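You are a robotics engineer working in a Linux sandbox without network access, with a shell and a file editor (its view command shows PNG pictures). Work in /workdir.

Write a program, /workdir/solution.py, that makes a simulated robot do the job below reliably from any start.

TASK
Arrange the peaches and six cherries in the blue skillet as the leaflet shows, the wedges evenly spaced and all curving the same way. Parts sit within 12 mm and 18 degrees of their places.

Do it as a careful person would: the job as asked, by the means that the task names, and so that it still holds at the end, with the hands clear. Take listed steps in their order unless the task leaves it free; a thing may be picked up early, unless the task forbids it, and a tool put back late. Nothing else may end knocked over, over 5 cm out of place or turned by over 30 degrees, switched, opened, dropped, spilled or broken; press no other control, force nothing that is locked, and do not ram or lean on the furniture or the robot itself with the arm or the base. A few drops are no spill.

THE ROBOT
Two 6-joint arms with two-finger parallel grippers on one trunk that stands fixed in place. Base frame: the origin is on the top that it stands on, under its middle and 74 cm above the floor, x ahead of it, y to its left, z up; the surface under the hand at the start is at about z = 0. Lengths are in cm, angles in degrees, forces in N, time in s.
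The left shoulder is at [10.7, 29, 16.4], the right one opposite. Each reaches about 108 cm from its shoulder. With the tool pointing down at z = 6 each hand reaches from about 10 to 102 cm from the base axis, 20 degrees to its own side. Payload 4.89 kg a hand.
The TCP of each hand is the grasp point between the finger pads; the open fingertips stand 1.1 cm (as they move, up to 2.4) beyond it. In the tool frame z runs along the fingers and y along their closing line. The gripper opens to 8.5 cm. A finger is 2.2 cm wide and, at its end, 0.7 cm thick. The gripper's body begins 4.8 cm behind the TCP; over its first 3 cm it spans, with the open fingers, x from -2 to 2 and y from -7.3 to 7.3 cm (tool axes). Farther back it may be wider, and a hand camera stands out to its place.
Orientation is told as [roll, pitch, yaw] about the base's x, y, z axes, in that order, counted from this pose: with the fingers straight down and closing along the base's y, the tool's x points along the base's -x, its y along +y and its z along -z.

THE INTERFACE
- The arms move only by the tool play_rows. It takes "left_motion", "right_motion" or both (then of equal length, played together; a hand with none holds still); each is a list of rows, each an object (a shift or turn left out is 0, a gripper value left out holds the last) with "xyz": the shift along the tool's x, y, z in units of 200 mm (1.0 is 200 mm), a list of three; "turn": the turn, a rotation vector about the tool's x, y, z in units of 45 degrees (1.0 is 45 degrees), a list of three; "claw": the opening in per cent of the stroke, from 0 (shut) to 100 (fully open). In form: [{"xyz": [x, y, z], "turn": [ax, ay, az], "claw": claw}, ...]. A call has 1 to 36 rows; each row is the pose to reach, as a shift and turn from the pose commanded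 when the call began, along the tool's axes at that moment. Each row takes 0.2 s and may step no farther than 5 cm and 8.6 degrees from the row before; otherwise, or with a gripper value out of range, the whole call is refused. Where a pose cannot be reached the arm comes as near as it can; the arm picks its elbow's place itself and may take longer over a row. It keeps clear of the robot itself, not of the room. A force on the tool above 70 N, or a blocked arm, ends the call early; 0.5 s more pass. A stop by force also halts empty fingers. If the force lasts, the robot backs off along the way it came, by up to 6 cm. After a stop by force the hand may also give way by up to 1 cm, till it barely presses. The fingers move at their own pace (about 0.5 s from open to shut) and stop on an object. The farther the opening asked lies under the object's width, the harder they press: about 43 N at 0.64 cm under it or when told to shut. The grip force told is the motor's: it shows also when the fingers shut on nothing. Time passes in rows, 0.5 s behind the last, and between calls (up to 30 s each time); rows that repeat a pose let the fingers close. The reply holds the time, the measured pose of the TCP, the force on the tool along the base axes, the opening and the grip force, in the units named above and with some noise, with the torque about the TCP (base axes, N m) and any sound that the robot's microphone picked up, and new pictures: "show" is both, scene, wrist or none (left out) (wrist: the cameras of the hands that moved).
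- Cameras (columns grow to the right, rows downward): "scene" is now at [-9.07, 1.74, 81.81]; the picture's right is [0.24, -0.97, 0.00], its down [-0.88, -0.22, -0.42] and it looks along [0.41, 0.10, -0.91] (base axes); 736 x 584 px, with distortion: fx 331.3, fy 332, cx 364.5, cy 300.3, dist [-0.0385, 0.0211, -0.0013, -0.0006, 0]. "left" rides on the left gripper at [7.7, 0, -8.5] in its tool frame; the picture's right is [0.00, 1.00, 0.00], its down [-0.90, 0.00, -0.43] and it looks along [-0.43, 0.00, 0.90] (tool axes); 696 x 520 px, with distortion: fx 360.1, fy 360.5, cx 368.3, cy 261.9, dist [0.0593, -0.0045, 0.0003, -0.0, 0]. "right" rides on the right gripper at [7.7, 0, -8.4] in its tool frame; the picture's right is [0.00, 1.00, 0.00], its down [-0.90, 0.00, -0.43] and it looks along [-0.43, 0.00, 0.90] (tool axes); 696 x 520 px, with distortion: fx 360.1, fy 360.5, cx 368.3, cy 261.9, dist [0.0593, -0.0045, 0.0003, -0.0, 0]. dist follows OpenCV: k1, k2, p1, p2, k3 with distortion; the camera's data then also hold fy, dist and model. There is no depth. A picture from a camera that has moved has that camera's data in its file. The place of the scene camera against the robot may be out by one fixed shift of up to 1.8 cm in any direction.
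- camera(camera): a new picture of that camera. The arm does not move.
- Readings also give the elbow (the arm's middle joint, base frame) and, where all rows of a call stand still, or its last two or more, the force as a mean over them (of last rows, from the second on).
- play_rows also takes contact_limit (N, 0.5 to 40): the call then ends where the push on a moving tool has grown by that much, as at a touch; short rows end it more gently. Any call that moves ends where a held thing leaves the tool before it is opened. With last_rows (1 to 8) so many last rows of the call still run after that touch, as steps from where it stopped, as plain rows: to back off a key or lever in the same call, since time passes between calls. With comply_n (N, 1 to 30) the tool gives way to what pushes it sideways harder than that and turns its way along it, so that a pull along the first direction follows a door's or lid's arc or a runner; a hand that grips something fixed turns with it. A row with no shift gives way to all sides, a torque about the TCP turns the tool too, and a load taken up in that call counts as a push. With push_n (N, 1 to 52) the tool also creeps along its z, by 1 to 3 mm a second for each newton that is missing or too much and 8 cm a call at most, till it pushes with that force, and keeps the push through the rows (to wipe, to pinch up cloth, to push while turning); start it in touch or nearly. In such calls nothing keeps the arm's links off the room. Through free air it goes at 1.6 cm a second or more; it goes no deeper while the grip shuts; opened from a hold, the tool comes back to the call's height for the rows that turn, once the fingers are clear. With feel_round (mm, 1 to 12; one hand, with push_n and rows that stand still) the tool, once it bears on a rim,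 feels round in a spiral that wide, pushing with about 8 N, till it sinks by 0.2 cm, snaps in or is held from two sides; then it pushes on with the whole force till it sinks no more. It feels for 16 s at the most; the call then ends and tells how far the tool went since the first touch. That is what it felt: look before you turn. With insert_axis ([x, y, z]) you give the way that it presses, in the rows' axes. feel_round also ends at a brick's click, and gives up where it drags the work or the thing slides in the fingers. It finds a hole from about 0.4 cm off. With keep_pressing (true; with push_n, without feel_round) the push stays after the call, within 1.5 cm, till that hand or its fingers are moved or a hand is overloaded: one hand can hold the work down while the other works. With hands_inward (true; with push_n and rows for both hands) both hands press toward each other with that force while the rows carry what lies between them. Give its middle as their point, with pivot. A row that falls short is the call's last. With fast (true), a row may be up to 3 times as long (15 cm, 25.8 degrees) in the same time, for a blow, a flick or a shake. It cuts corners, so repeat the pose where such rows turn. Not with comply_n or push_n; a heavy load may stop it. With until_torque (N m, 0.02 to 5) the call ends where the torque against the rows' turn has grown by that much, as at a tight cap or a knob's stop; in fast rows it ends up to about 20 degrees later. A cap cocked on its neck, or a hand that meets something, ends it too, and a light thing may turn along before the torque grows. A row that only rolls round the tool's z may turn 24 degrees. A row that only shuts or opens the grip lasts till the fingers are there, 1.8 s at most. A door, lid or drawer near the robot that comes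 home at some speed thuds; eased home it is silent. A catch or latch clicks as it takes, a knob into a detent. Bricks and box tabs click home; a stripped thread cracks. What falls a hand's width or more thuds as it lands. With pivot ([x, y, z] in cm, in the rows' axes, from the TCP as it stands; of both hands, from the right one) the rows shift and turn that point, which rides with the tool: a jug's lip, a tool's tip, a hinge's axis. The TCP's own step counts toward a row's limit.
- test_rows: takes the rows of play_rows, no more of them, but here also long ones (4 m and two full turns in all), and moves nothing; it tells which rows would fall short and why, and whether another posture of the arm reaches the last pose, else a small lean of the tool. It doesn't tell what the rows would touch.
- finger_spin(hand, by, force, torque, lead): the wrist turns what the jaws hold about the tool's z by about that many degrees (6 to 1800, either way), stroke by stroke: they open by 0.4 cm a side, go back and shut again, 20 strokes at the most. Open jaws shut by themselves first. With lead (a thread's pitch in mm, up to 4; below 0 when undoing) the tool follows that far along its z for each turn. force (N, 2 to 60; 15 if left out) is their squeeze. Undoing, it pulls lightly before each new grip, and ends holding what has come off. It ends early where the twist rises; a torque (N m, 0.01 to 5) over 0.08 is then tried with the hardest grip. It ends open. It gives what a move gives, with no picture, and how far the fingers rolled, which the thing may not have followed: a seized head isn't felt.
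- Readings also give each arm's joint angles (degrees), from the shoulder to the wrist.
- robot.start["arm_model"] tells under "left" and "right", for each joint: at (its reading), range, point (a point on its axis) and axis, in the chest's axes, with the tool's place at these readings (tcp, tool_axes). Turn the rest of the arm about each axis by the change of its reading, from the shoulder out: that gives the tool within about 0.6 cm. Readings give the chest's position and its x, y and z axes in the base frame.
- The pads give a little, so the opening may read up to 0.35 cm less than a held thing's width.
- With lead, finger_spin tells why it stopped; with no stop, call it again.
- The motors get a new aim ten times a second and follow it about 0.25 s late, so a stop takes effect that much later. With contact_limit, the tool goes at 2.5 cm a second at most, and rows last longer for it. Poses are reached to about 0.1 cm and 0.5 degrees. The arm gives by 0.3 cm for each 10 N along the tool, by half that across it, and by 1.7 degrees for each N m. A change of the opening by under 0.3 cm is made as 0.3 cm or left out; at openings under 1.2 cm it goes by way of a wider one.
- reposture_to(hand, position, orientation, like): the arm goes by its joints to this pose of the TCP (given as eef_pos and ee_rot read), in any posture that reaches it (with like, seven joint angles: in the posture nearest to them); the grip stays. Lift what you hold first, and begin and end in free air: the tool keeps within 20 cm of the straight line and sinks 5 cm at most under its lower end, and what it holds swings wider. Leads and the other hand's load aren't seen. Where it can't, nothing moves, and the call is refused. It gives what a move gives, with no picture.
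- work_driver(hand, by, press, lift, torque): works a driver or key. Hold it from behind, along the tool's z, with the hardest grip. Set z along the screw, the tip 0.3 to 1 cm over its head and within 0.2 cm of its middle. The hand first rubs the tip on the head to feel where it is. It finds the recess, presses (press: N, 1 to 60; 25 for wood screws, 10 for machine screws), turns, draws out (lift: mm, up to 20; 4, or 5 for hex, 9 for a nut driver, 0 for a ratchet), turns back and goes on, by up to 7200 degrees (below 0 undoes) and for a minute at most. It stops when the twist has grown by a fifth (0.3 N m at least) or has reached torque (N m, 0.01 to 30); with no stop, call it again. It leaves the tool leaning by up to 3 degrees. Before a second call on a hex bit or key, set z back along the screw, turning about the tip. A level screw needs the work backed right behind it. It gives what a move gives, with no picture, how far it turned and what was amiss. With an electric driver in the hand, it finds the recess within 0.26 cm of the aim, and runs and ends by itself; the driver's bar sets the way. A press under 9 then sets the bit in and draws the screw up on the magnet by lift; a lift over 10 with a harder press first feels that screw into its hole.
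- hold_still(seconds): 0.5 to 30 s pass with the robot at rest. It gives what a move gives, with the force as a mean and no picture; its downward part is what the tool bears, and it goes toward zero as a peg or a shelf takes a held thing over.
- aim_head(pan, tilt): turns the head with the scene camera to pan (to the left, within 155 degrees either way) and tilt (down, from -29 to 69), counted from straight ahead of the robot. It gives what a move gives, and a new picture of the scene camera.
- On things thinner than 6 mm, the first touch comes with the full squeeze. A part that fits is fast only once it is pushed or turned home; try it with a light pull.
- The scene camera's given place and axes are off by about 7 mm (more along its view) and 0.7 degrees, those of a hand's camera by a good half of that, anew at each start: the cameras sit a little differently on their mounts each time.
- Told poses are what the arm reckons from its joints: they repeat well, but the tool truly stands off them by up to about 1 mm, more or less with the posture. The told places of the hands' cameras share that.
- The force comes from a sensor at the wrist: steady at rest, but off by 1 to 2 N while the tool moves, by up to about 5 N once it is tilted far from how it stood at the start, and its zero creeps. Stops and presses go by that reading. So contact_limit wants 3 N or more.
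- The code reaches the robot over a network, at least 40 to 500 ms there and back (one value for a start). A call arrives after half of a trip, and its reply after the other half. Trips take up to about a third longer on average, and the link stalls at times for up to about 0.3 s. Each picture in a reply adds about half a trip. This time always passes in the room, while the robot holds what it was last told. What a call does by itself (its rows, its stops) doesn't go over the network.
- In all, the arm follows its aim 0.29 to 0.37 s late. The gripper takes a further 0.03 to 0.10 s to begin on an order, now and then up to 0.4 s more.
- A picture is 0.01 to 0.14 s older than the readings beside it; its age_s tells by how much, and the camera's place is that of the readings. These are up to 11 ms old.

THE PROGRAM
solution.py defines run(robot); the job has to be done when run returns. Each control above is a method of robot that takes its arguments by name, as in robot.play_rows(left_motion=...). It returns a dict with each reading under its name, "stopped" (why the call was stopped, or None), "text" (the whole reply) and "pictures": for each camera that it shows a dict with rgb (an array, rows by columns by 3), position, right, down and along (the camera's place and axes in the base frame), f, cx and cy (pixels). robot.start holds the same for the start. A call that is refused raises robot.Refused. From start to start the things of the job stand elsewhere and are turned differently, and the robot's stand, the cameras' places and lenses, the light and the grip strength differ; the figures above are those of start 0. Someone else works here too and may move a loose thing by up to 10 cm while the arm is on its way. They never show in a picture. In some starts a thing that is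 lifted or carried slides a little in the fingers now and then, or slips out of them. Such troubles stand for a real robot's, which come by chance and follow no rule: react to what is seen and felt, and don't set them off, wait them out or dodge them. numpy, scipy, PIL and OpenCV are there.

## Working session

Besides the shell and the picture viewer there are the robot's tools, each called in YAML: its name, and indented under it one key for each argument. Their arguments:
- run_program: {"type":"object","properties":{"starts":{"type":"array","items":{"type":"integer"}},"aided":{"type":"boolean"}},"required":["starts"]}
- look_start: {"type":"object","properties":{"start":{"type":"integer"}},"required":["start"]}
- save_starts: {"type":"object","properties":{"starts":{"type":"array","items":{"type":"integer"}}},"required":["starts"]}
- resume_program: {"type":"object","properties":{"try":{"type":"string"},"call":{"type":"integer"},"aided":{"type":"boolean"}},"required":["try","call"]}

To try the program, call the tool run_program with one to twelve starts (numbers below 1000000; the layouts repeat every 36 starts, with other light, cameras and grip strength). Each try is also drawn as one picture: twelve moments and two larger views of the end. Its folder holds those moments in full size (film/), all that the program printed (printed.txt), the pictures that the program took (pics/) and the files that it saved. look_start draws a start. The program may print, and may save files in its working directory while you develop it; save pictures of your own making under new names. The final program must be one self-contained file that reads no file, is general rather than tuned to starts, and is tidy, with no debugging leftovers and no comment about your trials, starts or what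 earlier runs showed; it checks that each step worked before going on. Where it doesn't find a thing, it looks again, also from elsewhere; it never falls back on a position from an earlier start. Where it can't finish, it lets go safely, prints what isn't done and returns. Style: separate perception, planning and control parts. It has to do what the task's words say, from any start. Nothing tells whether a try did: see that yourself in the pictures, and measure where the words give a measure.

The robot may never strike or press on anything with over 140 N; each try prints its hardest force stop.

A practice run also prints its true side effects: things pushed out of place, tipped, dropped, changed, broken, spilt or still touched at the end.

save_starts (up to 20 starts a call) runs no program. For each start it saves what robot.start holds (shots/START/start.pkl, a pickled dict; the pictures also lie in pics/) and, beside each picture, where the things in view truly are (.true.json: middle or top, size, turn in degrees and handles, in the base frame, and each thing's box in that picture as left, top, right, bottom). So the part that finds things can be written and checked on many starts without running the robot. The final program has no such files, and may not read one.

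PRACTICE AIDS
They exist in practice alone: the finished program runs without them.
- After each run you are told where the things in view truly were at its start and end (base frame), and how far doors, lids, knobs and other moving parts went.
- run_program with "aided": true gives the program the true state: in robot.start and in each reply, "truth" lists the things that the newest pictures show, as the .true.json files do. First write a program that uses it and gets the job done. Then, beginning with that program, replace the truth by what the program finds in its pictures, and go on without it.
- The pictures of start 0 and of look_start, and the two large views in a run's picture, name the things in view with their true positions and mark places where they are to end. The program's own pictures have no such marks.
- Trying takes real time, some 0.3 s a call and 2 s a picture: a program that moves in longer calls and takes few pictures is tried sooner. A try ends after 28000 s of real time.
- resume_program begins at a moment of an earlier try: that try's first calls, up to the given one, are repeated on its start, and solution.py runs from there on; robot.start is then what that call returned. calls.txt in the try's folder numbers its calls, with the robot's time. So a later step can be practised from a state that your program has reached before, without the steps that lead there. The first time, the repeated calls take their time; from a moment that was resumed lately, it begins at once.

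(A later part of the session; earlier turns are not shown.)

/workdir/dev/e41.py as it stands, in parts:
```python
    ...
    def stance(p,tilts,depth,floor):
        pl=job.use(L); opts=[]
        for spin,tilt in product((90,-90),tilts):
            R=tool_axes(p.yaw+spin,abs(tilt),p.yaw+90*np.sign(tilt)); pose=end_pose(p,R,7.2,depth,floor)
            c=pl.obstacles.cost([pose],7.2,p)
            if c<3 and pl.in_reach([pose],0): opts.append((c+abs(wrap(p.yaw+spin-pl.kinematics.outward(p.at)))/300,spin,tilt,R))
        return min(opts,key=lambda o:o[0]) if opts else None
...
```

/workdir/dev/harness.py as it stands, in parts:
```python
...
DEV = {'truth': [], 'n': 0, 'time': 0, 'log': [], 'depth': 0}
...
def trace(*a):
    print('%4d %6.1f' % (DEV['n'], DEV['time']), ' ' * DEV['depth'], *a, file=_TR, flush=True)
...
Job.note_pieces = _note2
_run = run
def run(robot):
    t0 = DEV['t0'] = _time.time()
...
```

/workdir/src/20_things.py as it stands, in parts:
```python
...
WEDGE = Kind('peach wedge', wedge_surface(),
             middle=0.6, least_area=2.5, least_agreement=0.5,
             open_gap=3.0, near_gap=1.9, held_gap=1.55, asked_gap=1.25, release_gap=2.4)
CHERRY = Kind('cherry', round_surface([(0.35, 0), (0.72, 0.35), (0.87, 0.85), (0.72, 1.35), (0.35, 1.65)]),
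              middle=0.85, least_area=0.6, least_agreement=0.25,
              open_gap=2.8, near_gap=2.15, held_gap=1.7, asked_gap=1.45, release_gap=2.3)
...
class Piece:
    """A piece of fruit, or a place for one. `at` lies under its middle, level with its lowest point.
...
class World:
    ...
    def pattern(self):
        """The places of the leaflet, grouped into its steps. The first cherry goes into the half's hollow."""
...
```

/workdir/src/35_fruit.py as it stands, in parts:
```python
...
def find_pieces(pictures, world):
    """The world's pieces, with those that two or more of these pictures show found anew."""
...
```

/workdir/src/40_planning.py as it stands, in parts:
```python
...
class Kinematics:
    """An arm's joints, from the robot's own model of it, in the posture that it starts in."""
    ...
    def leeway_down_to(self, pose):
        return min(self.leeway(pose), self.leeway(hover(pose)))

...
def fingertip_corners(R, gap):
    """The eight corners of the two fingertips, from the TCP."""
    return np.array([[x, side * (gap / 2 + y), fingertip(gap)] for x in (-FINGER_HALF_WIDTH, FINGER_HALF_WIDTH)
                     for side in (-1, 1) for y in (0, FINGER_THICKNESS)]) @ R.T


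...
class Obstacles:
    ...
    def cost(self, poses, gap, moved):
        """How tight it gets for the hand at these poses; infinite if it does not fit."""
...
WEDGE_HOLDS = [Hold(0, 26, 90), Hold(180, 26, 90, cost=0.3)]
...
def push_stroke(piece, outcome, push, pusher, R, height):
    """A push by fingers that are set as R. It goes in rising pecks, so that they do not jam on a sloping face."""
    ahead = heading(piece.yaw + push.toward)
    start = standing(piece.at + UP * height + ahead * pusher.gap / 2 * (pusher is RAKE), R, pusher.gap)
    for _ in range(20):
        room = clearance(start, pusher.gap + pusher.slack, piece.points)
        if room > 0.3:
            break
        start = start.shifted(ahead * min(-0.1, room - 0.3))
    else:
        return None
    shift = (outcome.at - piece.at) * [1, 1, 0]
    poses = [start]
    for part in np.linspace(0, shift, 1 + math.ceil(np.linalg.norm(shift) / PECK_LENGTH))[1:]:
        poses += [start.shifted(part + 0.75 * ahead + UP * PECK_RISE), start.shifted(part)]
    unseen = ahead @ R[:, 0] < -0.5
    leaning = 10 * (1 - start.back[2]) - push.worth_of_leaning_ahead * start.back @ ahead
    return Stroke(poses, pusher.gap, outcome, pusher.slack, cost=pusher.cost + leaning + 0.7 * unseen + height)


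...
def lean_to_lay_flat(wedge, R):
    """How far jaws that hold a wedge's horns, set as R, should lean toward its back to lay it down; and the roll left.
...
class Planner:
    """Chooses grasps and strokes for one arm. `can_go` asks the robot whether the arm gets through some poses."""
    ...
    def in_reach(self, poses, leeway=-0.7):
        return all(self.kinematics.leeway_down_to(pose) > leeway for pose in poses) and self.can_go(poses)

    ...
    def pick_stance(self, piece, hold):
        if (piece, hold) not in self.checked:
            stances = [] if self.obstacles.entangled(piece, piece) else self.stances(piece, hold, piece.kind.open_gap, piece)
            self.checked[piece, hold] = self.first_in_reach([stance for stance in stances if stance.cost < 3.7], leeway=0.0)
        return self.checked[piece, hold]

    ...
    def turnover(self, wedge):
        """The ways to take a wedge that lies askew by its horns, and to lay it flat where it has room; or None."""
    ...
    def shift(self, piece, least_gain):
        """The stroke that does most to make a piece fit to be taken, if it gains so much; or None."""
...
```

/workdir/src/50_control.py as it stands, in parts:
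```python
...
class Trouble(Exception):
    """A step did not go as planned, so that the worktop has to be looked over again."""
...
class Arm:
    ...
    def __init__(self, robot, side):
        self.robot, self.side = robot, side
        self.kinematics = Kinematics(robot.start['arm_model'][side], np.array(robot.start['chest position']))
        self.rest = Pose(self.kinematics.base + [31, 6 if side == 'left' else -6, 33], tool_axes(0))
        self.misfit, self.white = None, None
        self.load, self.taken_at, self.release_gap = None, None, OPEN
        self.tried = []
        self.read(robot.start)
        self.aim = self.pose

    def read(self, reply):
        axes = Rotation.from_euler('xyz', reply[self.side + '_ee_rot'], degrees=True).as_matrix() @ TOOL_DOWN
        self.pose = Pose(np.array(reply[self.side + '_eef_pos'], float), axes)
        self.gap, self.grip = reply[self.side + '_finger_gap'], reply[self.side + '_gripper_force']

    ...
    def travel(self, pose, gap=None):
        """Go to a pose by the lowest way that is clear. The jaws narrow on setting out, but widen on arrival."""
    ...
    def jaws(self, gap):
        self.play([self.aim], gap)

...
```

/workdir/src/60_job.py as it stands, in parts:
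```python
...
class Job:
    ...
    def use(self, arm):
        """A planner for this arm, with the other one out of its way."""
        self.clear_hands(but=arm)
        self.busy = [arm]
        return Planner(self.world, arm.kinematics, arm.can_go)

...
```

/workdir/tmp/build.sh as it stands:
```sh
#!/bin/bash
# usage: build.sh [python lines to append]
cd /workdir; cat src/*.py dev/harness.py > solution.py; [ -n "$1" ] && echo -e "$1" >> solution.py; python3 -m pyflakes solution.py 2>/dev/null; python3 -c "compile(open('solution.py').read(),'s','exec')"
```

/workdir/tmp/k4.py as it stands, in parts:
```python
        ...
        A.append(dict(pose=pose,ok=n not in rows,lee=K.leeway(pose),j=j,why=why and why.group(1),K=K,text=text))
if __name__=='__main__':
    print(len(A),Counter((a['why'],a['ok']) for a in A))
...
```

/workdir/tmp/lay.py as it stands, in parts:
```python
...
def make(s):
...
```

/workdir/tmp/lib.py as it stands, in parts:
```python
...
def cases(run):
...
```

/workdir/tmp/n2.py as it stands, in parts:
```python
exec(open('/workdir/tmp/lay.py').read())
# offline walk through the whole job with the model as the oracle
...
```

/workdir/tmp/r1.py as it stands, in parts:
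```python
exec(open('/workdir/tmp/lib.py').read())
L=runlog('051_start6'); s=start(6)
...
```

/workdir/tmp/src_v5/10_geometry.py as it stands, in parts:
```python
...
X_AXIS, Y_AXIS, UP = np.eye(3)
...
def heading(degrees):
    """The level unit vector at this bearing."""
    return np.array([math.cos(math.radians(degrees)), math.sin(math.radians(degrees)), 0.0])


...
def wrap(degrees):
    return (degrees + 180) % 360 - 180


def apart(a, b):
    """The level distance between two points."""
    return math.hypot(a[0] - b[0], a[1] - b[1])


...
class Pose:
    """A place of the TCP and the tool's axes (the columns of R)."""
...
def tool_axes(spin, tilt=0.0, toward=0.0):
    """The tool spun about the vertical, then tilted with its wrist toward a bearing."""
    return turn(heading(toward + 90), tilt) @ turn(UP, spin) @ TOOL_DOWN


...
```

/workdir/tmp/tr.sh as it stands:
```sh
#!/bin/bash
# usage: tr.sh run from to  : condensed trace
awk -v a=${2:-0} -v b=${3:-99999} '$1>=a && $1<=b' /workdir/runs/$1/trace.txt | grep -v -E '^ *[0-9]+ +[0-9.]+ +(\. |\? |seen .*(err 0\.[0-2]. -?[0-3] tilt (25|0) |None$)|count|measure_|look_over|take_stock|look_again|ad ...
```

```bash
cd /workdir && sed -i 's/part + 0.75 \* ahead/part + 0.6 * ahead/' src/40_planning.py && cat > tmp/w1.py <<'EOF'
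exec(open('/workdir/tmp/lib.py').read())
from collections import Counter
# close-view triples: how well are wedges found and classed
def isflat(t): return (22<t['tilt']<28 or 152<t['tilt']<158)
S=Counter(); t0=time.time()
for run in sys.argv[1:]:
    C=list(cases(run)); i=0; seen=set()
    while i<len(C)-2:
        grp=C[i:i+3]
        if all(abs(c[0]['arms'][c[0]['cam'][0]]['p'][2]-16)<0.3 and c[0]['n']>60 for c in grp) and len({c[0]['cam'][0] for c in grp})==1:
            i+=3; W=grp[0][2]; T={tuple(p.t['centre']):p for c in grp for p in c[3] if p.kind is WEDGE}
            mid=np.mean([c[0]['arms'][c[0]['cam'][0]]['p'] for c in grp],axis=0)
            T=[p for p in T.values() if apart(p.at,mid)<7]
            key=tuple(sorted((round(p.at[0]*2),round(p.at[1]*2),round(p.t['tilt']/5)) for p in T if not isflat(p.t)))
            if key in seen and key: continue
            seen.add(key)
            W.pieces=[replace(p,askew=bool(p.askew or p.roll)) for p in W.pieces]
            P=find_pieces([c[1] for c in grp],W)
            for q in T:
                p=min([p for p in P if p.kind is WEDGE],key=lambda p:apart(p.at,q.at),default=None)
                d=apart(p.at,q.at) if p else 9; k='flat' if isflat(q.t) else 'odd'
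                S[k,'missed' if d>1.5 else 'askew' if p.askew else 'flat']+=1
                if k=='odd' or d>0.6 or p.askew: print(run,grp[0][0]['n'],k,np.array(q.t['centre']),'yaw %.0f tilt %.0f'%(q.yaw,q.t['tilt']),'| d %.1f'%d,p and 'dyaw %.0f z %.1f r %.0f p %.0f %s'%((wrap(2*(p.yaw-q.yaw))/2),p.at[2],p.roll,p.pitch,'A'*p.askew),flush=True)
        else: i+=1
print(S,time.time()-t0)
EOF
(python3 tmp/w1.py 051_start0 051_start6 047_start19 > tmp/o1.txt 2>&1 &  python3 tmp/w1.py 051_start19 > tmp/o2.txt 2>&1; wait); cat tmp/o1.txt tmp/o2.txt | cut -c5-
```

```text
start0 471 odd [40.9  5.8  2.2] yaw -56 tilt 121 | d 0.1 dyaw -1 z 0.9 r -85 p 9 A
start0 665 odd [40.8  5.4  2.1] yaw -48 tilt 59 | d 0.1 dyaw -1 z 0.9 r -75 p 18 A
start0 688 odd [42.4  3.6  2.1] yaw -56 tilt 59 | d 0.2 dyaw 1 z 0.9 r -90 p 15 A
start0 767 odd [42.4  4.1  2.1] yaw -75 tilt 89 | d 0.4 dyaw -3 z 1.0 r -105 p -24 A
start0 972 odd [41.7  6.   2.1] yaw -34 tilt 66 | d 0.1 dyaw 2 z 0.9 r 45 p -0 A
start0 972 odd [40.  13.6  1. ] yaw -26 tilt 171 | d 0.1 dyaw 1 z 0.0 r -35 p -6 A
start6 148 odd [35.9 16.6  1.6] yaw -19 tilt 10 | d 0.2 dyaw -3 z 0.5 r -35 p -3 A
start6 601 odd [29.7  3.9  2.1] yaw 100 tilt 60 | d 0.1 dyaw 1 z 0.9 r -75 p -15 A
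start6 623 odd [28.   3.4  2.1] yaw 114 tilt 120 | d 0.1 dyaw -1 z 0.9 r -80 p 15 A
start6 646 odd [25.2  2.3  2.1] yaw 113 tilt 120 | d 0.0 dyaw -0 z 0.9 r -85 p 15 A
start6 668 odd [23.4  1.6  2.1] yaw 108 tilt 120 | d 0.0 dyaw -2 z 0.9 r -85 p 15 A
start6 690 odd [25.4  2.   2.1] yaw 98 tilt 90 | d 0.1 dyaw -0 z 0.9 r -115 p -18 A
start6 712 odd [23.7  1.6  2.1] yaw 106 tilt 90 | d 0.1 dyaw 1 z 1.0 r -115 p -18 A
start6 778 odd [25.3  1.6  2.1] yaw 96 tilt 90 | d 0.0 dyaw -1 z 0.9 r -115 p 15 A
start6 803 odd [29.7  2.1  2.1] yaw 59 tilt 90 | d 0.1 dyaw -0 z 0.9 r -110 p -18 A
start6 826 odd [28.6  2.4  2.1] yaw 82 tilt 120 | d 0.1 dyaw 1 z 0.9 r -85 p 15 A
start6 848 odd [26.8  2.9  2.1] yaw 75 tilt 120 | d 0.0 dyaw -1 z 0.9 r -85 p 15 A
start6 906 odd [25.1  3.2  2.1] yaw 76 tilt 120 | d 0.1 dyaw 1 z 0.9 r -85 p 15 A
start6 928 odd [27.1  2.4  2.1] yaw 66 tilt 90 | d 0.1 dyaw -1 z 0.9 r -110 p -18 A
start6 951 odd [26.6  1.   2.1] yaw 64 tilt 90 | d 0.2 dyaw 0 z 0.9 r -110 p -18 A
ter({('flat', 'flat'): 28, ('odd', 'askew'): 20}) 79.0935275554657
start19 656 odd [26.7 22.   1.2] yaw 3 tilt 90 | d 0.0 dyaw 1 z 0.0 r -110 p 18 A
start19 742 odd [26.2  9.7  2.1] yaw -36 tilt 60 | d 0.2 dyaw -2 z 0.9 r -85 p -12 A
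start19 764 odd [27.3 11.4  2.1] yaw -30 tilt 89 | d 0.0 dyaw -1 z 0.9 r -115 p -18 A
start19 786 odd [26.3 10.1  2.1] yaw -39 tilt 89 | d 0.0 dyaw -1 z 0.9 r -115 p -18 A
start19 809 odd [27.2 11.3  2.1] yaw -28 tilt 89 | d 0.1 dyaw 1 z 0.9 r -115 p 18 A
start19 899 odd [27.8 11.5  2.1] yaw -29 tilt 89 | d 0.1 dyaw 1 z 0.9 r -110 p -21 A
start19 921 odd [27.2 10.1  2.1] yaw -28 tilt 89 | d 0.1 dyaw -1 z 0.9 r -115 p -15 A
start19 943 odd [26.2  8.7  2.1] yaw -37 tilt 89 | d 0.1 dyaw 2 z 0.9 r -115 p 21 A
start19 987 odd [26.2  9.   2.1] yaw -37 tilt 89 | d 0.2 dyaw 1 z 0.9 r -115 p -18 A
start19 1010 odd [27.1 10.4  2.1] yaw -23 tilt 89 | d 0.0 dyaw 1 z 0.9 r -115 p -21 A
start19 1032 odd [26.3  8.9  2.1] yaw -30 tilt 89 | d 0.1 dyaw -1 z 0.9 r -110 p -18 A
start19 1100 odd [27.6 10.6  2.1] yaw -26 tilt 89 | d 0.1 dyaw -0 z 0.9 r -115 p -18 A
start19 1122 odd [26.7  9.3  2.1] yaw -34 tilt 89 | d 0.1 dyaw -0 z 0.9 r -115 p -18 A
start19 1144 odd [27.5 10.8  2.1] yaw -27 tilt 89 | d 0.1 dyaw 0 z 0.9 r -110 p -18 A
start19 1257 odd [26.6  8.7  2.1] yaw -26 tilt 89 | d 0.1 dyaw -1 z 0.9 r -110 p -18 A
start19 1353 odd [27.5 12.   2.1] yaw -10 tilt 89 | d 0.2 dyaw 1 z 0.9 r -110 p -18 A
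start19 1375 odd [27.   9.4  2.1] yaw -14 tilt 89 | d 0.1 dyaw 1 z 0.9 r -115 p 18 A
start19 1397 odd [26.5  8.   2.1] yaw -22 tilt 89 | d 0.2 dyaw 1 z 0.9 r -110 p -18 A
start19 1465 odd [27.4 10.   2.1] yaw -19 tilt 89 | d 0.1 dyaw 1 z 0.9 r -110 p -18 A
start19 1487 odd [26.8  8.7  2.1] yaw -26 tilt 89 | d 0.1 dyaw 0 z 0.9 r -110 p -15 A
start19 1532 odd [26.8  9.   2.1] yaw -27 tilt 89 | d 0.1 dyaw 0 z 0.9 r -115 p 18 A
start19 1692 odd [26.3  7.4  2.1] yaw -23 tilt 89 | d 0.1 dyaw -0 z 0.9 r -110 p -18 A
start19 1739 odd [27.1 10.9  2.1] yaw -7 tilt 89 | d 0.1 dyaw 1 z 0.9 r -115 p -18 A
start19 1784 odd [26.2  7.9  2.1] yaw -22 tilt 89 | d 0.1 dyaw 2 z 0.9 r -110 p -18 A
start19 1904 odd [26.8  8.   2.1] yaw -12 tilt 89 | d 0.1 dyaw -1 z 0.9 r -110 p -21 A
start19 1972 odd [26.1  7.   2.1] yaw -22 tilt 89 | d 0.1 dyaw 1 z 0.9 r -115 p 18 A
start19 2063 odd [26.1  7.5  2.1] yaw -18 tilt 89 | d 0.1 dyaw -1 z 0.9 r -110 p -18 A
start19 2131 odd [27.3  9.6  2.1] yaw -18 tilt 89 | d 0.2 dyaw -1 z 0.9 r -110 p -15 A
start19 2475 odd [26.3  7.   2.1] yaw -19 tilt 89 | d 0.1 dyaw -0 z 0.9 r -110 p -18 A
start19 2978 odd [27.9 11.2  2.1] yaw -29 tilt 89 | d 0.1 dyaw 1 z 0.9 r -115 p -18 A
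start19 3000 odd [26.9  9.2  2.1] yaw -34 tilt 60 | d 0.1 dyaw -2 z 0.9 r -90 p -15 A
start19 3066 odd [28.2 10.7  2.1] yaw -32 tilt 89 | d 0.1 dyaw -1 z 0.9 r -115 p 18 A
start19 3088 odd [27.3  9.2  2.1] yaw -33 tilt 89 | d 0.1 dyaw 1 z 0.9 r -115 p -18 A
start19 3132 odd [27.2  8.7  2.1] yaw -31 tilt 60 | d 0.1 dyaw -1 z 0.9 r -80 p -15 A
start19 3176 odd [27.3  8.4  2.1] yaw -33 tilt 60 | d 0.2 dyaw -1 z 0.9 r -80 p -12 A
start19 3198 odd [28.3 10.2  2.1] yaw -27 tilt 89 | d 0.1 dyaw 1 z 0.9 r -110 p -18 A
start19 3220 odd [27.3  8.7  2.1] yaw -34 tilt 89 | d 0.1 dyaw -1 z 0.9 r -115 p -15 A
start19 3242 odd [28.1 10.2  2.1] yaw -28 tilt 89 | d 0.1 dyaw 1 z 0.9 r -115 p -18 A
ter({('odd', 'askew'): 38, ('flat', 'flat'): 28}) 109.80982637405396
```

```bash
cd /workdir && cat tmp/lay.py; cat > tmp/n3.py <<'EOF'
exec(open('/workdir/tmp/lay.py').read())
def name(st): return 'slide' if st.gap>4 else 'swivel' if st.slack>.9 else 'rake' if st.gap>3 else 'fork' if st.gap else 'blade'
def walk(W,Ks,p,log):
    W=replace(W,pieces=W.pieces+[p])
    for n in range(5):
        for K in Ks:
            pl=Planner(W,K,lambda ps:all(K.leeway_down_to(q)>0 for q in ps))
            if p.askew:
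                t=pl.turnover(p)
                if t: log.append('T%.0f'%lean_to_lay_flat(p,t[0].poses[0].R)[1]); return True
            elif any(pl.pick_stance(p,h) for h in WEDGE_HOLDS): log.append('P'); return True
            st=pl.shift(p,0.3)
            if st:
                log.append('%s(%.0f,%.0f,h%.1f)'%(name(st),apart(st.outcome.at,p.at),st.outcome.yaw-p.yaw,(st.poses[0].p+fingertip_corners(st.poses[0].R,st.gap))[:,2].min()-p.at[2])); W.pieces[-1]=p=st.outcome; break
        else: log.append('STUCK'); return False
    log.append('LONG')
if __name__=='__main__':
    s=int(sys.argv[1]); mode=sys.argv[2]; S,W=make(s); Ks=[Kinematics(S['arm_model'][a],np.array(S['chest position'])) for a in ('left','right')]
    W.pieces=[p for p in W.pieces if p.kind is CHERRY]+[W.pattern()[0][0]]+[p for p in W.pieces if p.kind is WEDGE][:4]; C=W.skillet.centre; ang=W.skillet.handle+int(sys.argv[3])
    for rel in range(-90,91,15):
        for gap in (0,0.5,1.2):
            p=Piece(WEDGE,C+UP*0.9,ang+rel,*((-115,18,True) if 'boat' in mode else ()))
            if 'out' in mode:
                for r in np.arange(20,12,-0.05):
                    q=replace(p,at=C+r*heading(ang)); pts=q.points
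                    if (np.hypot(*(pts-C)[:,:2].T)-(12.4+0.33*pts[:,2])).min()<gap: break
            else:
                for r in np.arange(7,13,0.05):
                    q=replace(p,at=p.at+r*heading(ang)); pts=q.points
                    if (12.15+0.3*(pts[:,2]-0.9)-np.hypot(*(pts-C)[:,:2].T)).min()<gap: break
            t=time.time(); log=[]; walk(W,Ks,q,log); print('rel %d gap %.1f r %.1f'%(rel,gap,r),*log,'%.0fs'%(time.time()-t),flush=True)
EOF
(timeout 500 python3 tmp/n3.py 0 flat 100 > tmp/o1.txt 2>&1 & timeout 500 python3 tmp/n3.py 0 boat 100 > tmp/o2.txt 2>&1; wait); paste tmp/o1.txt tmp/o2.txt | column -t -s $'\t' | cut -c1-180
```

```text
exec(open('/workdir/tmp/lib.py').read())
LEAF=pickle.load(open('/workdir/tmp/leaflets.pkl','rb'))
def make(s):
    S=start(s); pic=Picture(S['pictures']['scene']); T=things(s)
    c=spot_skillet(pic); h=find_handle(pic,c) or -42
    P=[Piece(KINDS[t['name']],np.array(t['centre'])-UP*{WEDGE:.6,HALF:1.2,CHERRY:.8}[KINDS[t['name']]],t['yaw']) for t in T if t['name'] in KINDS]
    xy=np.float32([p.at[:2] for p in P if p.kind is WEDGE]); (cx,cy),(a,b),ang=cv2.minAreaRect(xy)
    if a<b: a,b,ang=b,a,ang+90
    tray=np.column_stack([cv2.boxPoints(((cx,cy),(29.8,20.9),ang)),np.zeros(4)])
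    others=[t for t in find_trays(pic) if t.mean(axis=0)[1]<c[1]]
    return S,World(Skillet(c,h),[tray]+others,P)bash: column: command not found
```

```bash
cd /workdir && paste -d'|' tmp/o1.txt tmp/o2.txt | sed -E 's/\|rel [-0-9]+ gap [0-9.]+/ ||/' | cut -c1-180
```

```text
rel -90 gap 0.0 r 10.9 slide(5,0,h0.1) P 0s || r 11.2 slide(2,0,h0.1) T60 1s
rel -90 gap 0.5 r 10.4 slide(5,0,h0.1) P 0s || r 10.7 T60 0s
rel -90 gap 1.2 r 9.7 slide(4,0,h0.1) P 0s || r 10.0 T40 0s
rel -75 gap 0.0 r 10.8 slide(5,0,h0.1) P 0s || r 10.9 rake(3,0,h0.8) T60 1s
rel -75 gap 0.5 r 10.3 slide(5,0,h0.1) P 0s || r 10.4 rake(2,0,h0.8) T60 1s
rel -75 gap 1.2 r 9.6 slide(4,0,h0.1) P 0s || r 9.7 slide(2,0,h0.1) T60 1s
rel -60 gap 0.0 r 10.6 fork(2,0,h0.4) slide(5,0,h0.1) P 2s || r 10.5 rake(4,0,h0.8) T60 1s
rel -60 gap 0.5 r 10.1 slide(6,0,h0.1) P 0s || r 10.0 rake(3,0,h0.1) T60 1s
rel -60 gap 1.2 r 9.3 slide(5,0,h0.1) P 0s || r 9.2 swivel(0,-30,h0.2) T60 1s
rel -45 gap 0.0 r 10.2 rake(5,0,h0.1) P 1s || r 10.0 fork(5,0,h0.4) T60 1s
rel -45 gap 0.5 r 9.7 rake(4,0,h0.5) P 1s || r 9.4 swivel(0,-25,h0.2) T60 1s
rel -45 gap 1.2 r 9.0 slide(4,0,h0.1) P 1s || r 8.7 swivel(0,-30,h0.2) T60 1s
rel -30 gap 0.0 r 9.7 rake(4,0,h0.1) P 1s || r 9.6 swivel(0,-30,h0.2) swivel(0,-30,h0.2) T60 1s
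rel -30 gap 0.5 r 9.2 rake(3,0,h0.2) P 1s || r 9.1 swivel(0,-30,h0.2) slide(2,0,h0.1) T60 1s
rel -30 gap 1.2 r 8.5 blade(2,0,h0.2) P 1s || r 8.4 swivel(0,-40,h0.2) T60 1s
rel -15 gap 0.0 r 9.4 blade(2,0,h0.1) P 1s || r 9.4 swivel(0,-35,h0.2) swivel(0,-40,h0.2) T60 1s
rel -15 gap 0.5 r 8.8 P 0s || r 8.9 swivel(0,-30,h0.2) swivel(0,-30,h0.2) T40 1s
rel -15 gap 1.2 r 8.1 P 0s || r 8.2 swivel(0,-25,h0.2) T60 1s
rel 0 gap 0.0 r 9.1 P 0s || r 9.4 swivel(0,-30,h0.2) swivel(0,-30,h0.2) swivel(0,-30,h0.2) T60 2s
rel 0 gap 0.5 r 8.6 P 0s || r 8.9 swivel(0,-40,h0.2) swivel(0,-40,h0.2) T60 1s
rel 0 gap 1.2 r 7.9 P 0s || r 8.2 swivel(0,-35,h0.2) T60 1s
rel 15 gap 0.0 r 8.9 P 0s || r 9.4 swivel(0,35,h0.1) swivel(0,40,h0.1) T40 1s
rel 15 gap 0.5 r 8.4 P 0s || r 8.9 swivel(0,35,h0.1) slide(2,0,h0.1) T40 1s
rel 15 gap 1.2 r 7.7 P 0s || r 8.2 swivel(0,25,h0.2) T40 1s
rel 30 gap 0.0 r 8.9 P 0s || r 9.6 swivel(0,30,h0.1) swivel(0,30,h0.1) T40 1s
rel 30 gap 0.5 r 8.4 P 0s || r 9.1 swivel(0,25,h0.2) slide(2,0,h0.1) T40 1s
rel 30 gap 1.2 r 7.7 P 0s || r 8.4 swivel(0,40,h0.1) T40 1s
rel 45 gap 0.0 r 9.1 P 0s || r 9.9 swivel(0,25,h0.1) slide(2,0,h0.1) T40 1s
rel 45 gap 0.5 r 8.6 P 0s || r 9.4 swivel(0,40,h0.1) T40 1s
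rel 45 gap 1.2 r 7.9 P 0s || r 8.7 slide(2,0,h0.1) T40 1s
rel 60 gap 0.0 r 9.4 P 0s || r 10.5 rake(4,0,h0.5) T40 1s
rel 60 gap 0.5 r 8.9 P 0s || r 9.9 rake(3,0,h0.5) T40 1s
rel 60 gap 1.2 r 8.2 P 0s || r 9.2 slide(2,0,h0.1) T40 1s
rel 75 gap 0.0 r 9.9 P 0s || r 10.9 STUCK 4s
rel 75 gap 0.5 r 9.4 P 0s || r 10.4 slide(2,0,h0.1) T60 1s
rel 75 gap 1.2 r 8.6 P 0s || r 9.7 T40 0s
rel 90 gap 0.0 r 10.5 P 0s || r 11.2 slide(2,0,h0.1) T40 1s
rel 90 gap 0.5 r 10.0 P 0s || r 10.7 T40 0s
rel 90 gap 1.2 r 9.3 P 0s || r 10.0 T40 0s
```

```bash
cd /workdir && python3 - <<'EOF'
s=open('dev/harness.py').read()
s=s.replace("_run = run\n","""THROW = 0.0
_deliver = Job.deliver
def _deliver2(self, arm, stance, step, index):
    rng = DEV['rng']
    if arm.load is WEDGE and rng.random() < THROW and DEV['drops'] < MOST_DROPS:
        pl = self.use(arm); C = self.world.skillet.centre
        for _ in range(30):
            y = rng.uniform(0, 360); pose = Pose(C + UP * rng.uniform(9.5, 12) + heading(rng.uniform(0, 360)) * 11.5 * rng.random() ** 0.4, tool_axes(y + stance.hold.spin, rng.choice([26, 50, 65]), y + 90))
            if pl.obstacles.cost([pose], 3, None) < 0.5 and pl.in_reach([pose], 1):
                arm.travel(pose); arm.load = None; arm.jaws(3); DEV['drops'] += 1; trace('THROWN', pose.p); raise Trouble('thrown')
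    _deliver(self, arm, stance, step, index)
Job.deliver = _deliver2
_run = run
""")
open('dev/harness.py','w').write(s)
EOF
tmp/build.sh "THROW=0.6; MOST_DROPS=9; LIMIT=2400; SEED=2\n_pat=World.pattern\nWorld.pattern=lambda self:_pat(self)[:2]"
```

```text
(no output)
```

run_program:
  starts: [0,13,15]
  aided: true

```text
start 0: the program ran to its end; ended at 1830 s after 1497 calls; force stops 0; side effects: none; picture: runs/053_start0/film.png
truly, at the start (base frame, cm): peach wedge middle [35.4, 42.4, 1.1], turned -12.0 degrees; peach wedge middle [34.2, 37.0, 1.1], turned -8.0 degrees; peach wedge middle [33.1, 31.6, 1.1], turned -18.0 degrees; peach wedge middle [31.9, 26.2, 1.1], turned -9.0 degrees; peach wedge middle [30.7, 20.9, 1.1], turned -11.0 degrees; peach wedge middle [44.4, 40.4, 1.1], turned -18.0 degrees; peach wedge middle [43.2, 35.0, 1.1], turned -7.0 degrees; peach wedge middle [42.1, 29.6, 1.1], turned -15.0 degrees; peach wedge middle [40.9, 24.3, 1.1], turned -15.0 degrees; peach wedge middle [39.7, 18.9, 1.1], turned -7.0 degrees; peach half middle [14.7, -14.0, 1.7], turned -54.0 degrees; candied cherry middle [16.3, -20.4, 1.3], turned -54.0 degrees; candied cherry middle [18.9, -24.0, 1.3], turned -4.0 degrees; candied cherry middle [21.4, -27.6, 1.3], turned 46.0 degrees; candied cherry middle [20.2, -17.6, 1.3], turned 96.0 degrees; candied cherry middle [22.8, -21.2, 1.3], turned 146.0 degrees
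truly, at the end (base frame, cm): peach wedge middle [35.4, 42.4, 1.1], turned -12.0 degrees; peach wedge middle [34.2, 37.0, 1.1], turned -8.0 degrees; peach wedge middle [33.1, 31.6, 1.1], turned -18.0 degrees; peach wedge middle [31.9, 26.2, 1.1], turned -9.0 degrees; peach wedge middle [30.7, 20.9, 1.1], turned -11.0 degrees; peach wedge middle [36.1, -10.9, 1.5], turned -75.0 degrees; peach wedge middle [28.6, -0.2, 1.5], turned 51.0 degrees; peach wedge middle [42.7, -4.0, 1.5], turned 175.0 degrees; peach wedge middle [40.7, -8.1, 1.5], turned -41.0 degrees; peach wedge middle [32.1, -10.5, 1.5], turned 61.0 degrees; peach half middle [35.1, -2.9, 2.1], turned -75.0 degrees; candied cherry middle [16.3, -20.4, 1.3], turned -54.0 degrees; candied cherry middle [18.9, -24.0, 1.3], turned -4.0 degrees; candied cherry middle [21.4, -27.5, 1.3], turned 46.0 degrees; candied cherry middle [20.2, -17.6, 1.3], turned 96.0 degrees; candied cherry middle [22.8, -21.2, 1.3], turned 146.0 degrees
Trouble: thrown.
Trouble: thrown.
Trouble: thrown.
Trouble: thrown.
Trouble: the peach wedge does not lie as it should.
Trouble: thrown.
Trouble: thrown.
Not done: 6 of 10 places for a peach wedge are not filled.
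TIME UP
skillet [34.93 -3.04] -41.8 real 2413 cpu 105 drops 6

start 13: the program ran to its end; ended at 794 s after 810 calls; force stops 0; side effects: none; picture: runs/053_start13/film.png
truly, at the start (base frame, cm): peach wedge middle [34.7, 39.4, 1.1], turned 2.0 degrees; peach wedge middle [34.9, 33.9, 1.1], turned 7.0 degrees; peach wedge middle [35.2, 28.4, 1.1], turned -4.0 degrees; peach wedge middle [35.4, 22.9, 1.1], turned 6.0 degrees; peach wedge middle [35.7, 17.4, 1.1], turned 4.0 degrees; peach wedge middle [43.9, 39.8, 1.1], turned -3.0 degrees; peach wedge middle [44.1, 34.3, 1.1], turned 8.0 degrees; peach wedge middle [44.4, 28.8, 1.1], turned 0.0 degrees; peach wedge middle [44.6, 23.3, 1.1], turned 0.0 degrees; peach wedge middle [44.8, 17.8, 1.1], turned 8.0 degrees; peach half middle [24.8, -20.9, 1.7], turned -93.0 degrees; candied cherry middle [22.0, -26.9, 1.3], turned -93.0 degrees; candied cherry middle [21.8, -31.3, 1.3], turned -43.0 degrees; candied cherry middle [21.6, -35.7, 1.3], turned 7.0 degrees; candied cherry middle [26.8, -27.2, 1.3], turned 57.0 degrees; candied cherry middle [26.6, -31.6, 1.3], turned 107.0 degrees
truly, at the end (base frame, cm): peach wedge middle [34.7, 39.4, 1.1], turned 2.0 degrees; peach wedge middle [34.9, 33.9, 1.1], turned 7.0 degrees; peach wedge middle [35.2, 28.4, 1.1], turned -4.0 degrees; peach wedge middle [35.4, 22.9, 1.1], turned 6.0 degrees; peach wedge middle [43.6, 30.0, 1.1], turned 32.0 degrees; peach wedge middle [44.5, -0.5, 2.1], turned 18.0 degrees; peach wedge middle [45.5, -3.5, 2.1], turned 133.0 degrees; peach wedge middle [42.6, -4.3, 1.5], turned -7.0 degrees; peach wedge middle [36.9, -10.8, 1.5], turned -85.0 degrees; peach wedge middle [43.3, 19.4, 1.1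], turned -41.0 degrees; peach half middle [35.0, -2.9, 2.1], turned -88.0 degrees; candied cherry middle [22.0, -26.9, 1.3], turned -93.0 degrees; candied cherry middle [21.8, -31.3, 1.3], turned -43.0 degrees; candied cherry middle [21.6, -35.7, 1.3], turned 7.0 degrees; candied cherry middle [26.8, -27.2, 1.3], turned 57.0 degrees; candied cherry middle [26.6, -31.6, 1.3], turned 107.0 degrees
Trouble: the peach wedge slipped out of the jaws.
Trouble: the peach wedge does not lie as it should.
Trouble: thrown.
Trouble: thrown.
Trouble: thrown.
Trouble: thrown.
Trouble: thrown.
Trouble: there is no way to bring a peach wedge.
Trouble: there is no way to bring a peach wedge.
Trouble: there is no way to bring a peach wedge.
Not done: 8 of 10 places for a peach wedge are not filled.
skillet [34.81 -3.07] -41.9 real 1169 cpu 66 drops 5

start 15: the program ran to its end; ended at 1538 s after 1425 calls; force stops 0; side effects: none; picture: runs/053_start15/film.png
truly, at the start (base frame, cm): peach wedge middle [35.1, 52.9, 1.1], turned -2.0 degrees; peach wedge middle [34.9, 47.4, 1.1], turned 2.0 degrees; peach wedge middle [34.7, 42.0, 1.1], turned -8.0 degrees; peach wedge middle [34.5, 36.5, 1.1], turned 1.0 degrees; peach wedge middle [34.3, 31.0, 1.1], turned -1.0 degrees; peach wedge middle [44.3, 52.6, 1.1], turned -8.0 degrees; peach wedge middle [44.1, 47.1, 1.1], turned 3.0 degrees; peach wedge middle [43.9, 41.6, 1.1], turned -5.0 degrees; peach wedge middle [43.7, 36.1, 1.1], turned -5.0 degrees; peach wedge middle [43.5, 30.6, 1.1], turned 3.0 degrees; peach half middle [18.3, -15.2, 1.7], turned -65.0 degrees; candied cherry middle [18.8, -21.8, 1.3], turned -65.0 degrees; candied cherry middle [20.7, -25.8, 1.3], turned -15.0 degrees;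 candied cherry middle [22.5, -29.8, 1.3], turned 35.0 degrees; candied cherry middle [23.1, -19.8, 1.3], turned 85.0 degrees; candied cherry middle [25.0, -23.8, 1.3], turned 135.0 degrees
truly, at the end (base frame, cm): peach wedge middle [28.2, 3.4, 1.5], turned 30.0 degrees; peach wedge middle [41.7, 10.6, 1.5], turned 30.0 degrees; peach wedge middle [33.6, 14.5, 1.5], turned 102.0 degrees; peach wedge middle [27.3, 8.0, 1.5], turned 174.0 degrees; peach wedge middle [31.6, 0.1, 1.5], turned -114.0 degrees; peach wedge middle [40.5, 1.7, 1.5], turned 138.0 degrees; peach wedge middle [28.4, 12.1, 1.5], turned 135.0 degrees; peach wedge middle [36.4, -0.6, 1.5], turned 102.0 degrees; peach wedge middle [38.4, 14.2, 1.5], turned 66.0 degrees; peach wedge middle [42.8, 5.7, 1.5], turned -1.0 degrees; peach half middle [34.8, 7.3, 2.1], turned -72.0 degrees; candied cherry middle [18.8, -21.8, 1.3], turned -65.0 degrees; candied cherry middle [20.7, -25.8, 1.3], turned -15.0 degrees; candied cherry middle [22.5, -29.8, 1.3], turned 35.0 degrees; candied cherry middle [23.1, -19.8, 1.3], turned 85.0 degrees; candied cherry middle [25.0, -23.8, 1.3], turned 135.0 degrees
Trouble: thrown.
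Trouble: thrown.
Trouble: thrown.
Trouble: thrown.
Trouble: the peach wedge does not lie as it should.
Trouble: thrown.
Trouble: the jaws did not get the horns of the peach wedge.
Trouble: thrown.
Trouble: thrown.
Trouble: thrown.
Trouble: thrown.
The fruit lies as the leaflet shows.
skillet [34.96  7.06] -42.1 real 2206 cpu 75 drops 9
```

```bash
cd /workdir && tmp/tr.sh 053_start0 100 900 | grep -v "^[0-9]* examine" | cut -c1-175 | head -90
```

```text
104  THROWN [ 30.26 -11.45 10.63]
104  TROUBLE thrown
114  seen wedge[32.64 -9.76 0.9 ]/89 err 0.06 179 tilt 155 z 1.5
122  examine left [32.64 -9.76 0.9 ]
134  seen wedge[32.63 -9.91 0.9 ]/90 err 0.11 -180 tilt 155 z 1.5
139  -> wedge[32.63 -9.72 0.9 ]/90 err 0.09 -180 tilt 155 z 1.5
146  deliver left [wedge[ 31.8 -10.18 0.9 ]/-114 s0 t26 c0.0] 1 8
153  -> wedge[ 31.49 -10.28 0.9 ]/-113 err 0.28 -179 tilt 155 z 1.5
153  examine left [30.92 20.86 0.5 ]
171  -> wedge[41.01 24.26 0.5 ]/-14 err 0.12 1 tilt 25 z 1.1
178  deliver left [wedge[40.76 -8.23 0.9 ]/-42 s0 t26 c0.0] 1 0
185  -> wedge[40.8 -8.28 0.9 ]/-42 err 0.20 -1 tilt 24 z 1.5
190  -> wedge[44.59 40.3 0.5 ]/-20 err 0.21 -2 tilt 25 z 1.1
197  deliver left [wedge[ 36.59 -10.67 0.9 ]/-78 s0 t26 c1.0] 1 9
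204  -> wedge[ 36.21 -10.68 0.9 ]/-78 err 0.18 0 tilt 24 z 1.5
209  -> wedge[42.19 29.63 0.5 ]/-16 err 0.09 -1 tilt 25 z 1.1
220  THROWN [29.92 -4.52 10.05]
220  TROUBLE thrown
230  seen wedge[40.93 -8.14 0.9 ]/-42 err 0.23 -1 tilt 24 z 1.5
230  seen wedge[ 36.33 -10.39 0.9 ]/-75 err 0.18 3 tilt 24 z 1.5
230  seen wedge[27.84 -4.48 0.9 ]/-90 err 0.05 -180 tilt 154 z 1.5
230  seen wedge[ 31.75 -10.31 0.9 ]/-118 err 0.12 180 tilt 155 z 1.5
238  examine left [27.84 -4.48 0.9 ]
250  seen wedge[27.77 -4.71 0.9 ]/-91 err 0.21 179 tilt 154 z 1.5
257  -> wedge[27.7 -4.77 0.9 ]/-91 err 0.28 179 tilt 154 z 1.5
268  THROWN [42.02 3.6 11.52]
268  TROUBLE thrown
278  seen wedge[40.95 -8.11 0.9 ]/-41 err 0.25 -0 tilt 24 z 1.5
278  seen wedge[ 36.33 -10.39 0.9 ]/-75 err 0.18 3 tilt 24 z 1.5
278  seen wedge[ 31.75 -10.31 0.9 ]/-118 err 0.12 180 tilt 155 z 1.5
278  seen wedge[41. 1.35 0.9 ]/-32 err 0.15 2 tilt 23 z 1.5
286  seen wedge[41.24 1.13 0.9 ]/-36 err 0.25 -2 tilt 23 z 1.5
286  examine left [41.24 1.13 0.9 ]
298  seen wedge[ 31.64 -10.51 0.9 ]/-118 err 0.31 180 tilt 155 z 1.5
298  seen wedge[41.07 1.09 0.9 ]/-35 err 0.13 -1 tilt 23 z 1.5
300  park left wedge[41.07 1.09 0.9 ]/-35
301  work_on left wedge[41.07 1.09 0.9 ]/-35 slide[[40.5 0.28 1. ] tilt 0 gap 6.0 len 2.0 -> wedge[39.07 1.09 0.9 ]/-35]
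304  -> wedge[40.9 1.06 0.9 ]/-35 err 0.18 -1 tilt 23 z 1.5
311  examine left [39.68 1.08 0.9 ]
323  seen wedge[ 31.69 -10.41 0.9 ]/-117 err 0.21 -179 tilt 155 z 1.5
323  seen wedge[41.21 1.39 0.9 ]/-36 err 0.15 0 tilt 23 z 1.5
325  park left wedge[41.21 1.39 0.9 ]/-36
326  work_on left wedge[41.21 1.39 0.9 ]/-36 slide[[40.62 0.59 1. ] tilt 0 gap 6.0 len 2.0 -> wedge[39.47 0.39 0.9 ]/-36]
329  -> wedge[41.22 1.61 0.9 ]/-35 err 0.16 1 tilt 23 z 1.5
335  examine left [40.05 0.8 0.9 ]
347  seen wedge[ 31.61 -10.28 0.9 ]/-119 err 0.12 179 tilt 155 z 1.5
347  seen wedge[39.46 0.58 0.9 ]/-34 err 0.09 1 tilt 23 z 1.5
347  seen wedge[40.65 -8.11 0.9 ]/-41 err 0.05 -0 tilt 24 z 1.5
347  seen wedge[ 36.15 -10.41 0.9 ]/-77 err 0.10 1 tilt 24 z 1.5
354  -> wedge[39.68 0.35 0.9 ]/-35 err 0.23 -0 tilt 23 z 1.5
365  THROWN [33.21 -8.13 11.53]
365  TROUBLE thrown
375  seen wedge[ 31.8 -10.56 0.9 ]/-124 err 0.16 177 tilt 155 z 1.5
375  seen wedge[40.92 -8.14 0.9 ]/-41 err 0.22 -0 tilt 24 z 1.5
375  seen wedge[ 36.36 -10.48 0.9 ]/-76 err 0.16 2 tilt 24 z 1.5
375  seen wedge[31.82 -8.44 0.9 ]/35 roll -60 pitch -6 err 0.23 176 tilt 161 z 2.1
383  examine left [ 31.8 -10.56 0.9 ]
395  seen wedge[ 31.84 -10.77 0.9 ]/-127 err 0.37 174 tilt 155 z 1.5
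395  seen wedge[40.95 -8.27 0.9 ]/-41 err 0.31 -0 tilt 24 z 1.5
395  seen wedge[ 36.33 -10.75 0.9 ]/-78 err 0.28 -0 tilt 24 z 1.5
395  seen wedge[31.67 -8.53 0.9 ]/37 roll -50 pitch -9 err 0.07 178 tilt 161 z 2.1
397  turn_over left wedge[31.67 -8.53 0.9 ]/37 roll -50 pitch -9
401  take_by_horns P[32.21 -9.37 3.74]
412  examine left [40.5 24. 0.5]
424  seen wedge[40.93 24.19 0.5 ]/-7 err 0.13 180 tilt 154 z 1.1
431  TROUBLE the peach wedge does not lie as it should
441  seen wedge[40.92 -8.14 0.9 ]/-41 err 0.22 -0 tilt 24 z 1.5
441  seen wedge[ 36.21 -10.9 0.9 ]/-75 err 0.11 -0 tilt 24 z 1.5
441  seen wedge[ 32.14 -10.43 0.9 ]/-119 err 0.08 -180 tilt 155 z 1.5
449  seen wedge[41.02 24.29 0.5 ]/-7 err 0.23 180 tilt 154 z 1.1
454  -> wedge[40.89 24.24 0.5 ]/-6 err 0.10 -179 tilt 154 z 1.1
461  deliver left [wedge[42.68 -3.82 0.9 ]/-6 s0 t26 c0.0] 1 1
468  -> wedge[42.82 -4.09 0.9 ]/-6 err 0.15 179 tilt 154 z 1.5
473  -> wedge[43.31 34.97 0.5 ]/-7 err 0.11 0 tilt 25 z 1.1
484  THROWN [26.53 -4.04 10.16]
484  TROUBLE thrown
494  seen wedge[40.95 -8.17 0.9 ]/-41 err 0.26 -0 tilt 24 z 1.5
494  seen wedge[ 36.24 -10.89 0.9 ]/-74 err 0.14 1 tilt 24 z 1.5
494  seen wedge[ 32.09 -10.53 0.9 ]/-119 err 0.03 -180 tilt 155 z 1.5
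494  seen wedge[42.91 -3.94 0.9 ]/-4 err 0.22 -179 tilt 154 z 1.5
494  seen wedge[26.21 -2.76 0.9 ]/143 err 0.04 -180 tilt 155 z 1.5
502  examine left [26.21 -2.76 0.9 ]
514  seen wedge[26.29 -2.96 0.9 ]/143 err 0.18 180 tilt 155 z 1.5
516  park left wedge[26.29 -2.96 0.9 ]/143
517  work_on left wedge[26.29 -2.96 0.9 ]/143 slide[[27.2 -1.78 1. ] tilt 0 gap 6.0 len 3.0 -> wedge[27.79 -0.36 0.9 ]/143]
520  -> wedge[26.27 -2.79 0.9 ]/143 err 0.07 180 tilt 155 z 1.5
526  examine left [27.28 -1.17 0.9 ]
538  seen wedge[40.89 -8.12 0.9 ]/-41 err 0.19 -0 tilt 24 z 1.5
538  seen wedge[42.8 -3.86 0.9 ]/-4 err 0.17 -179 tilt 154 z 1.5
538  seen wedge[ 36.19 -10.94 0.9 ]/-76 err 0.09 -1 tilt 24 z 1.5
```

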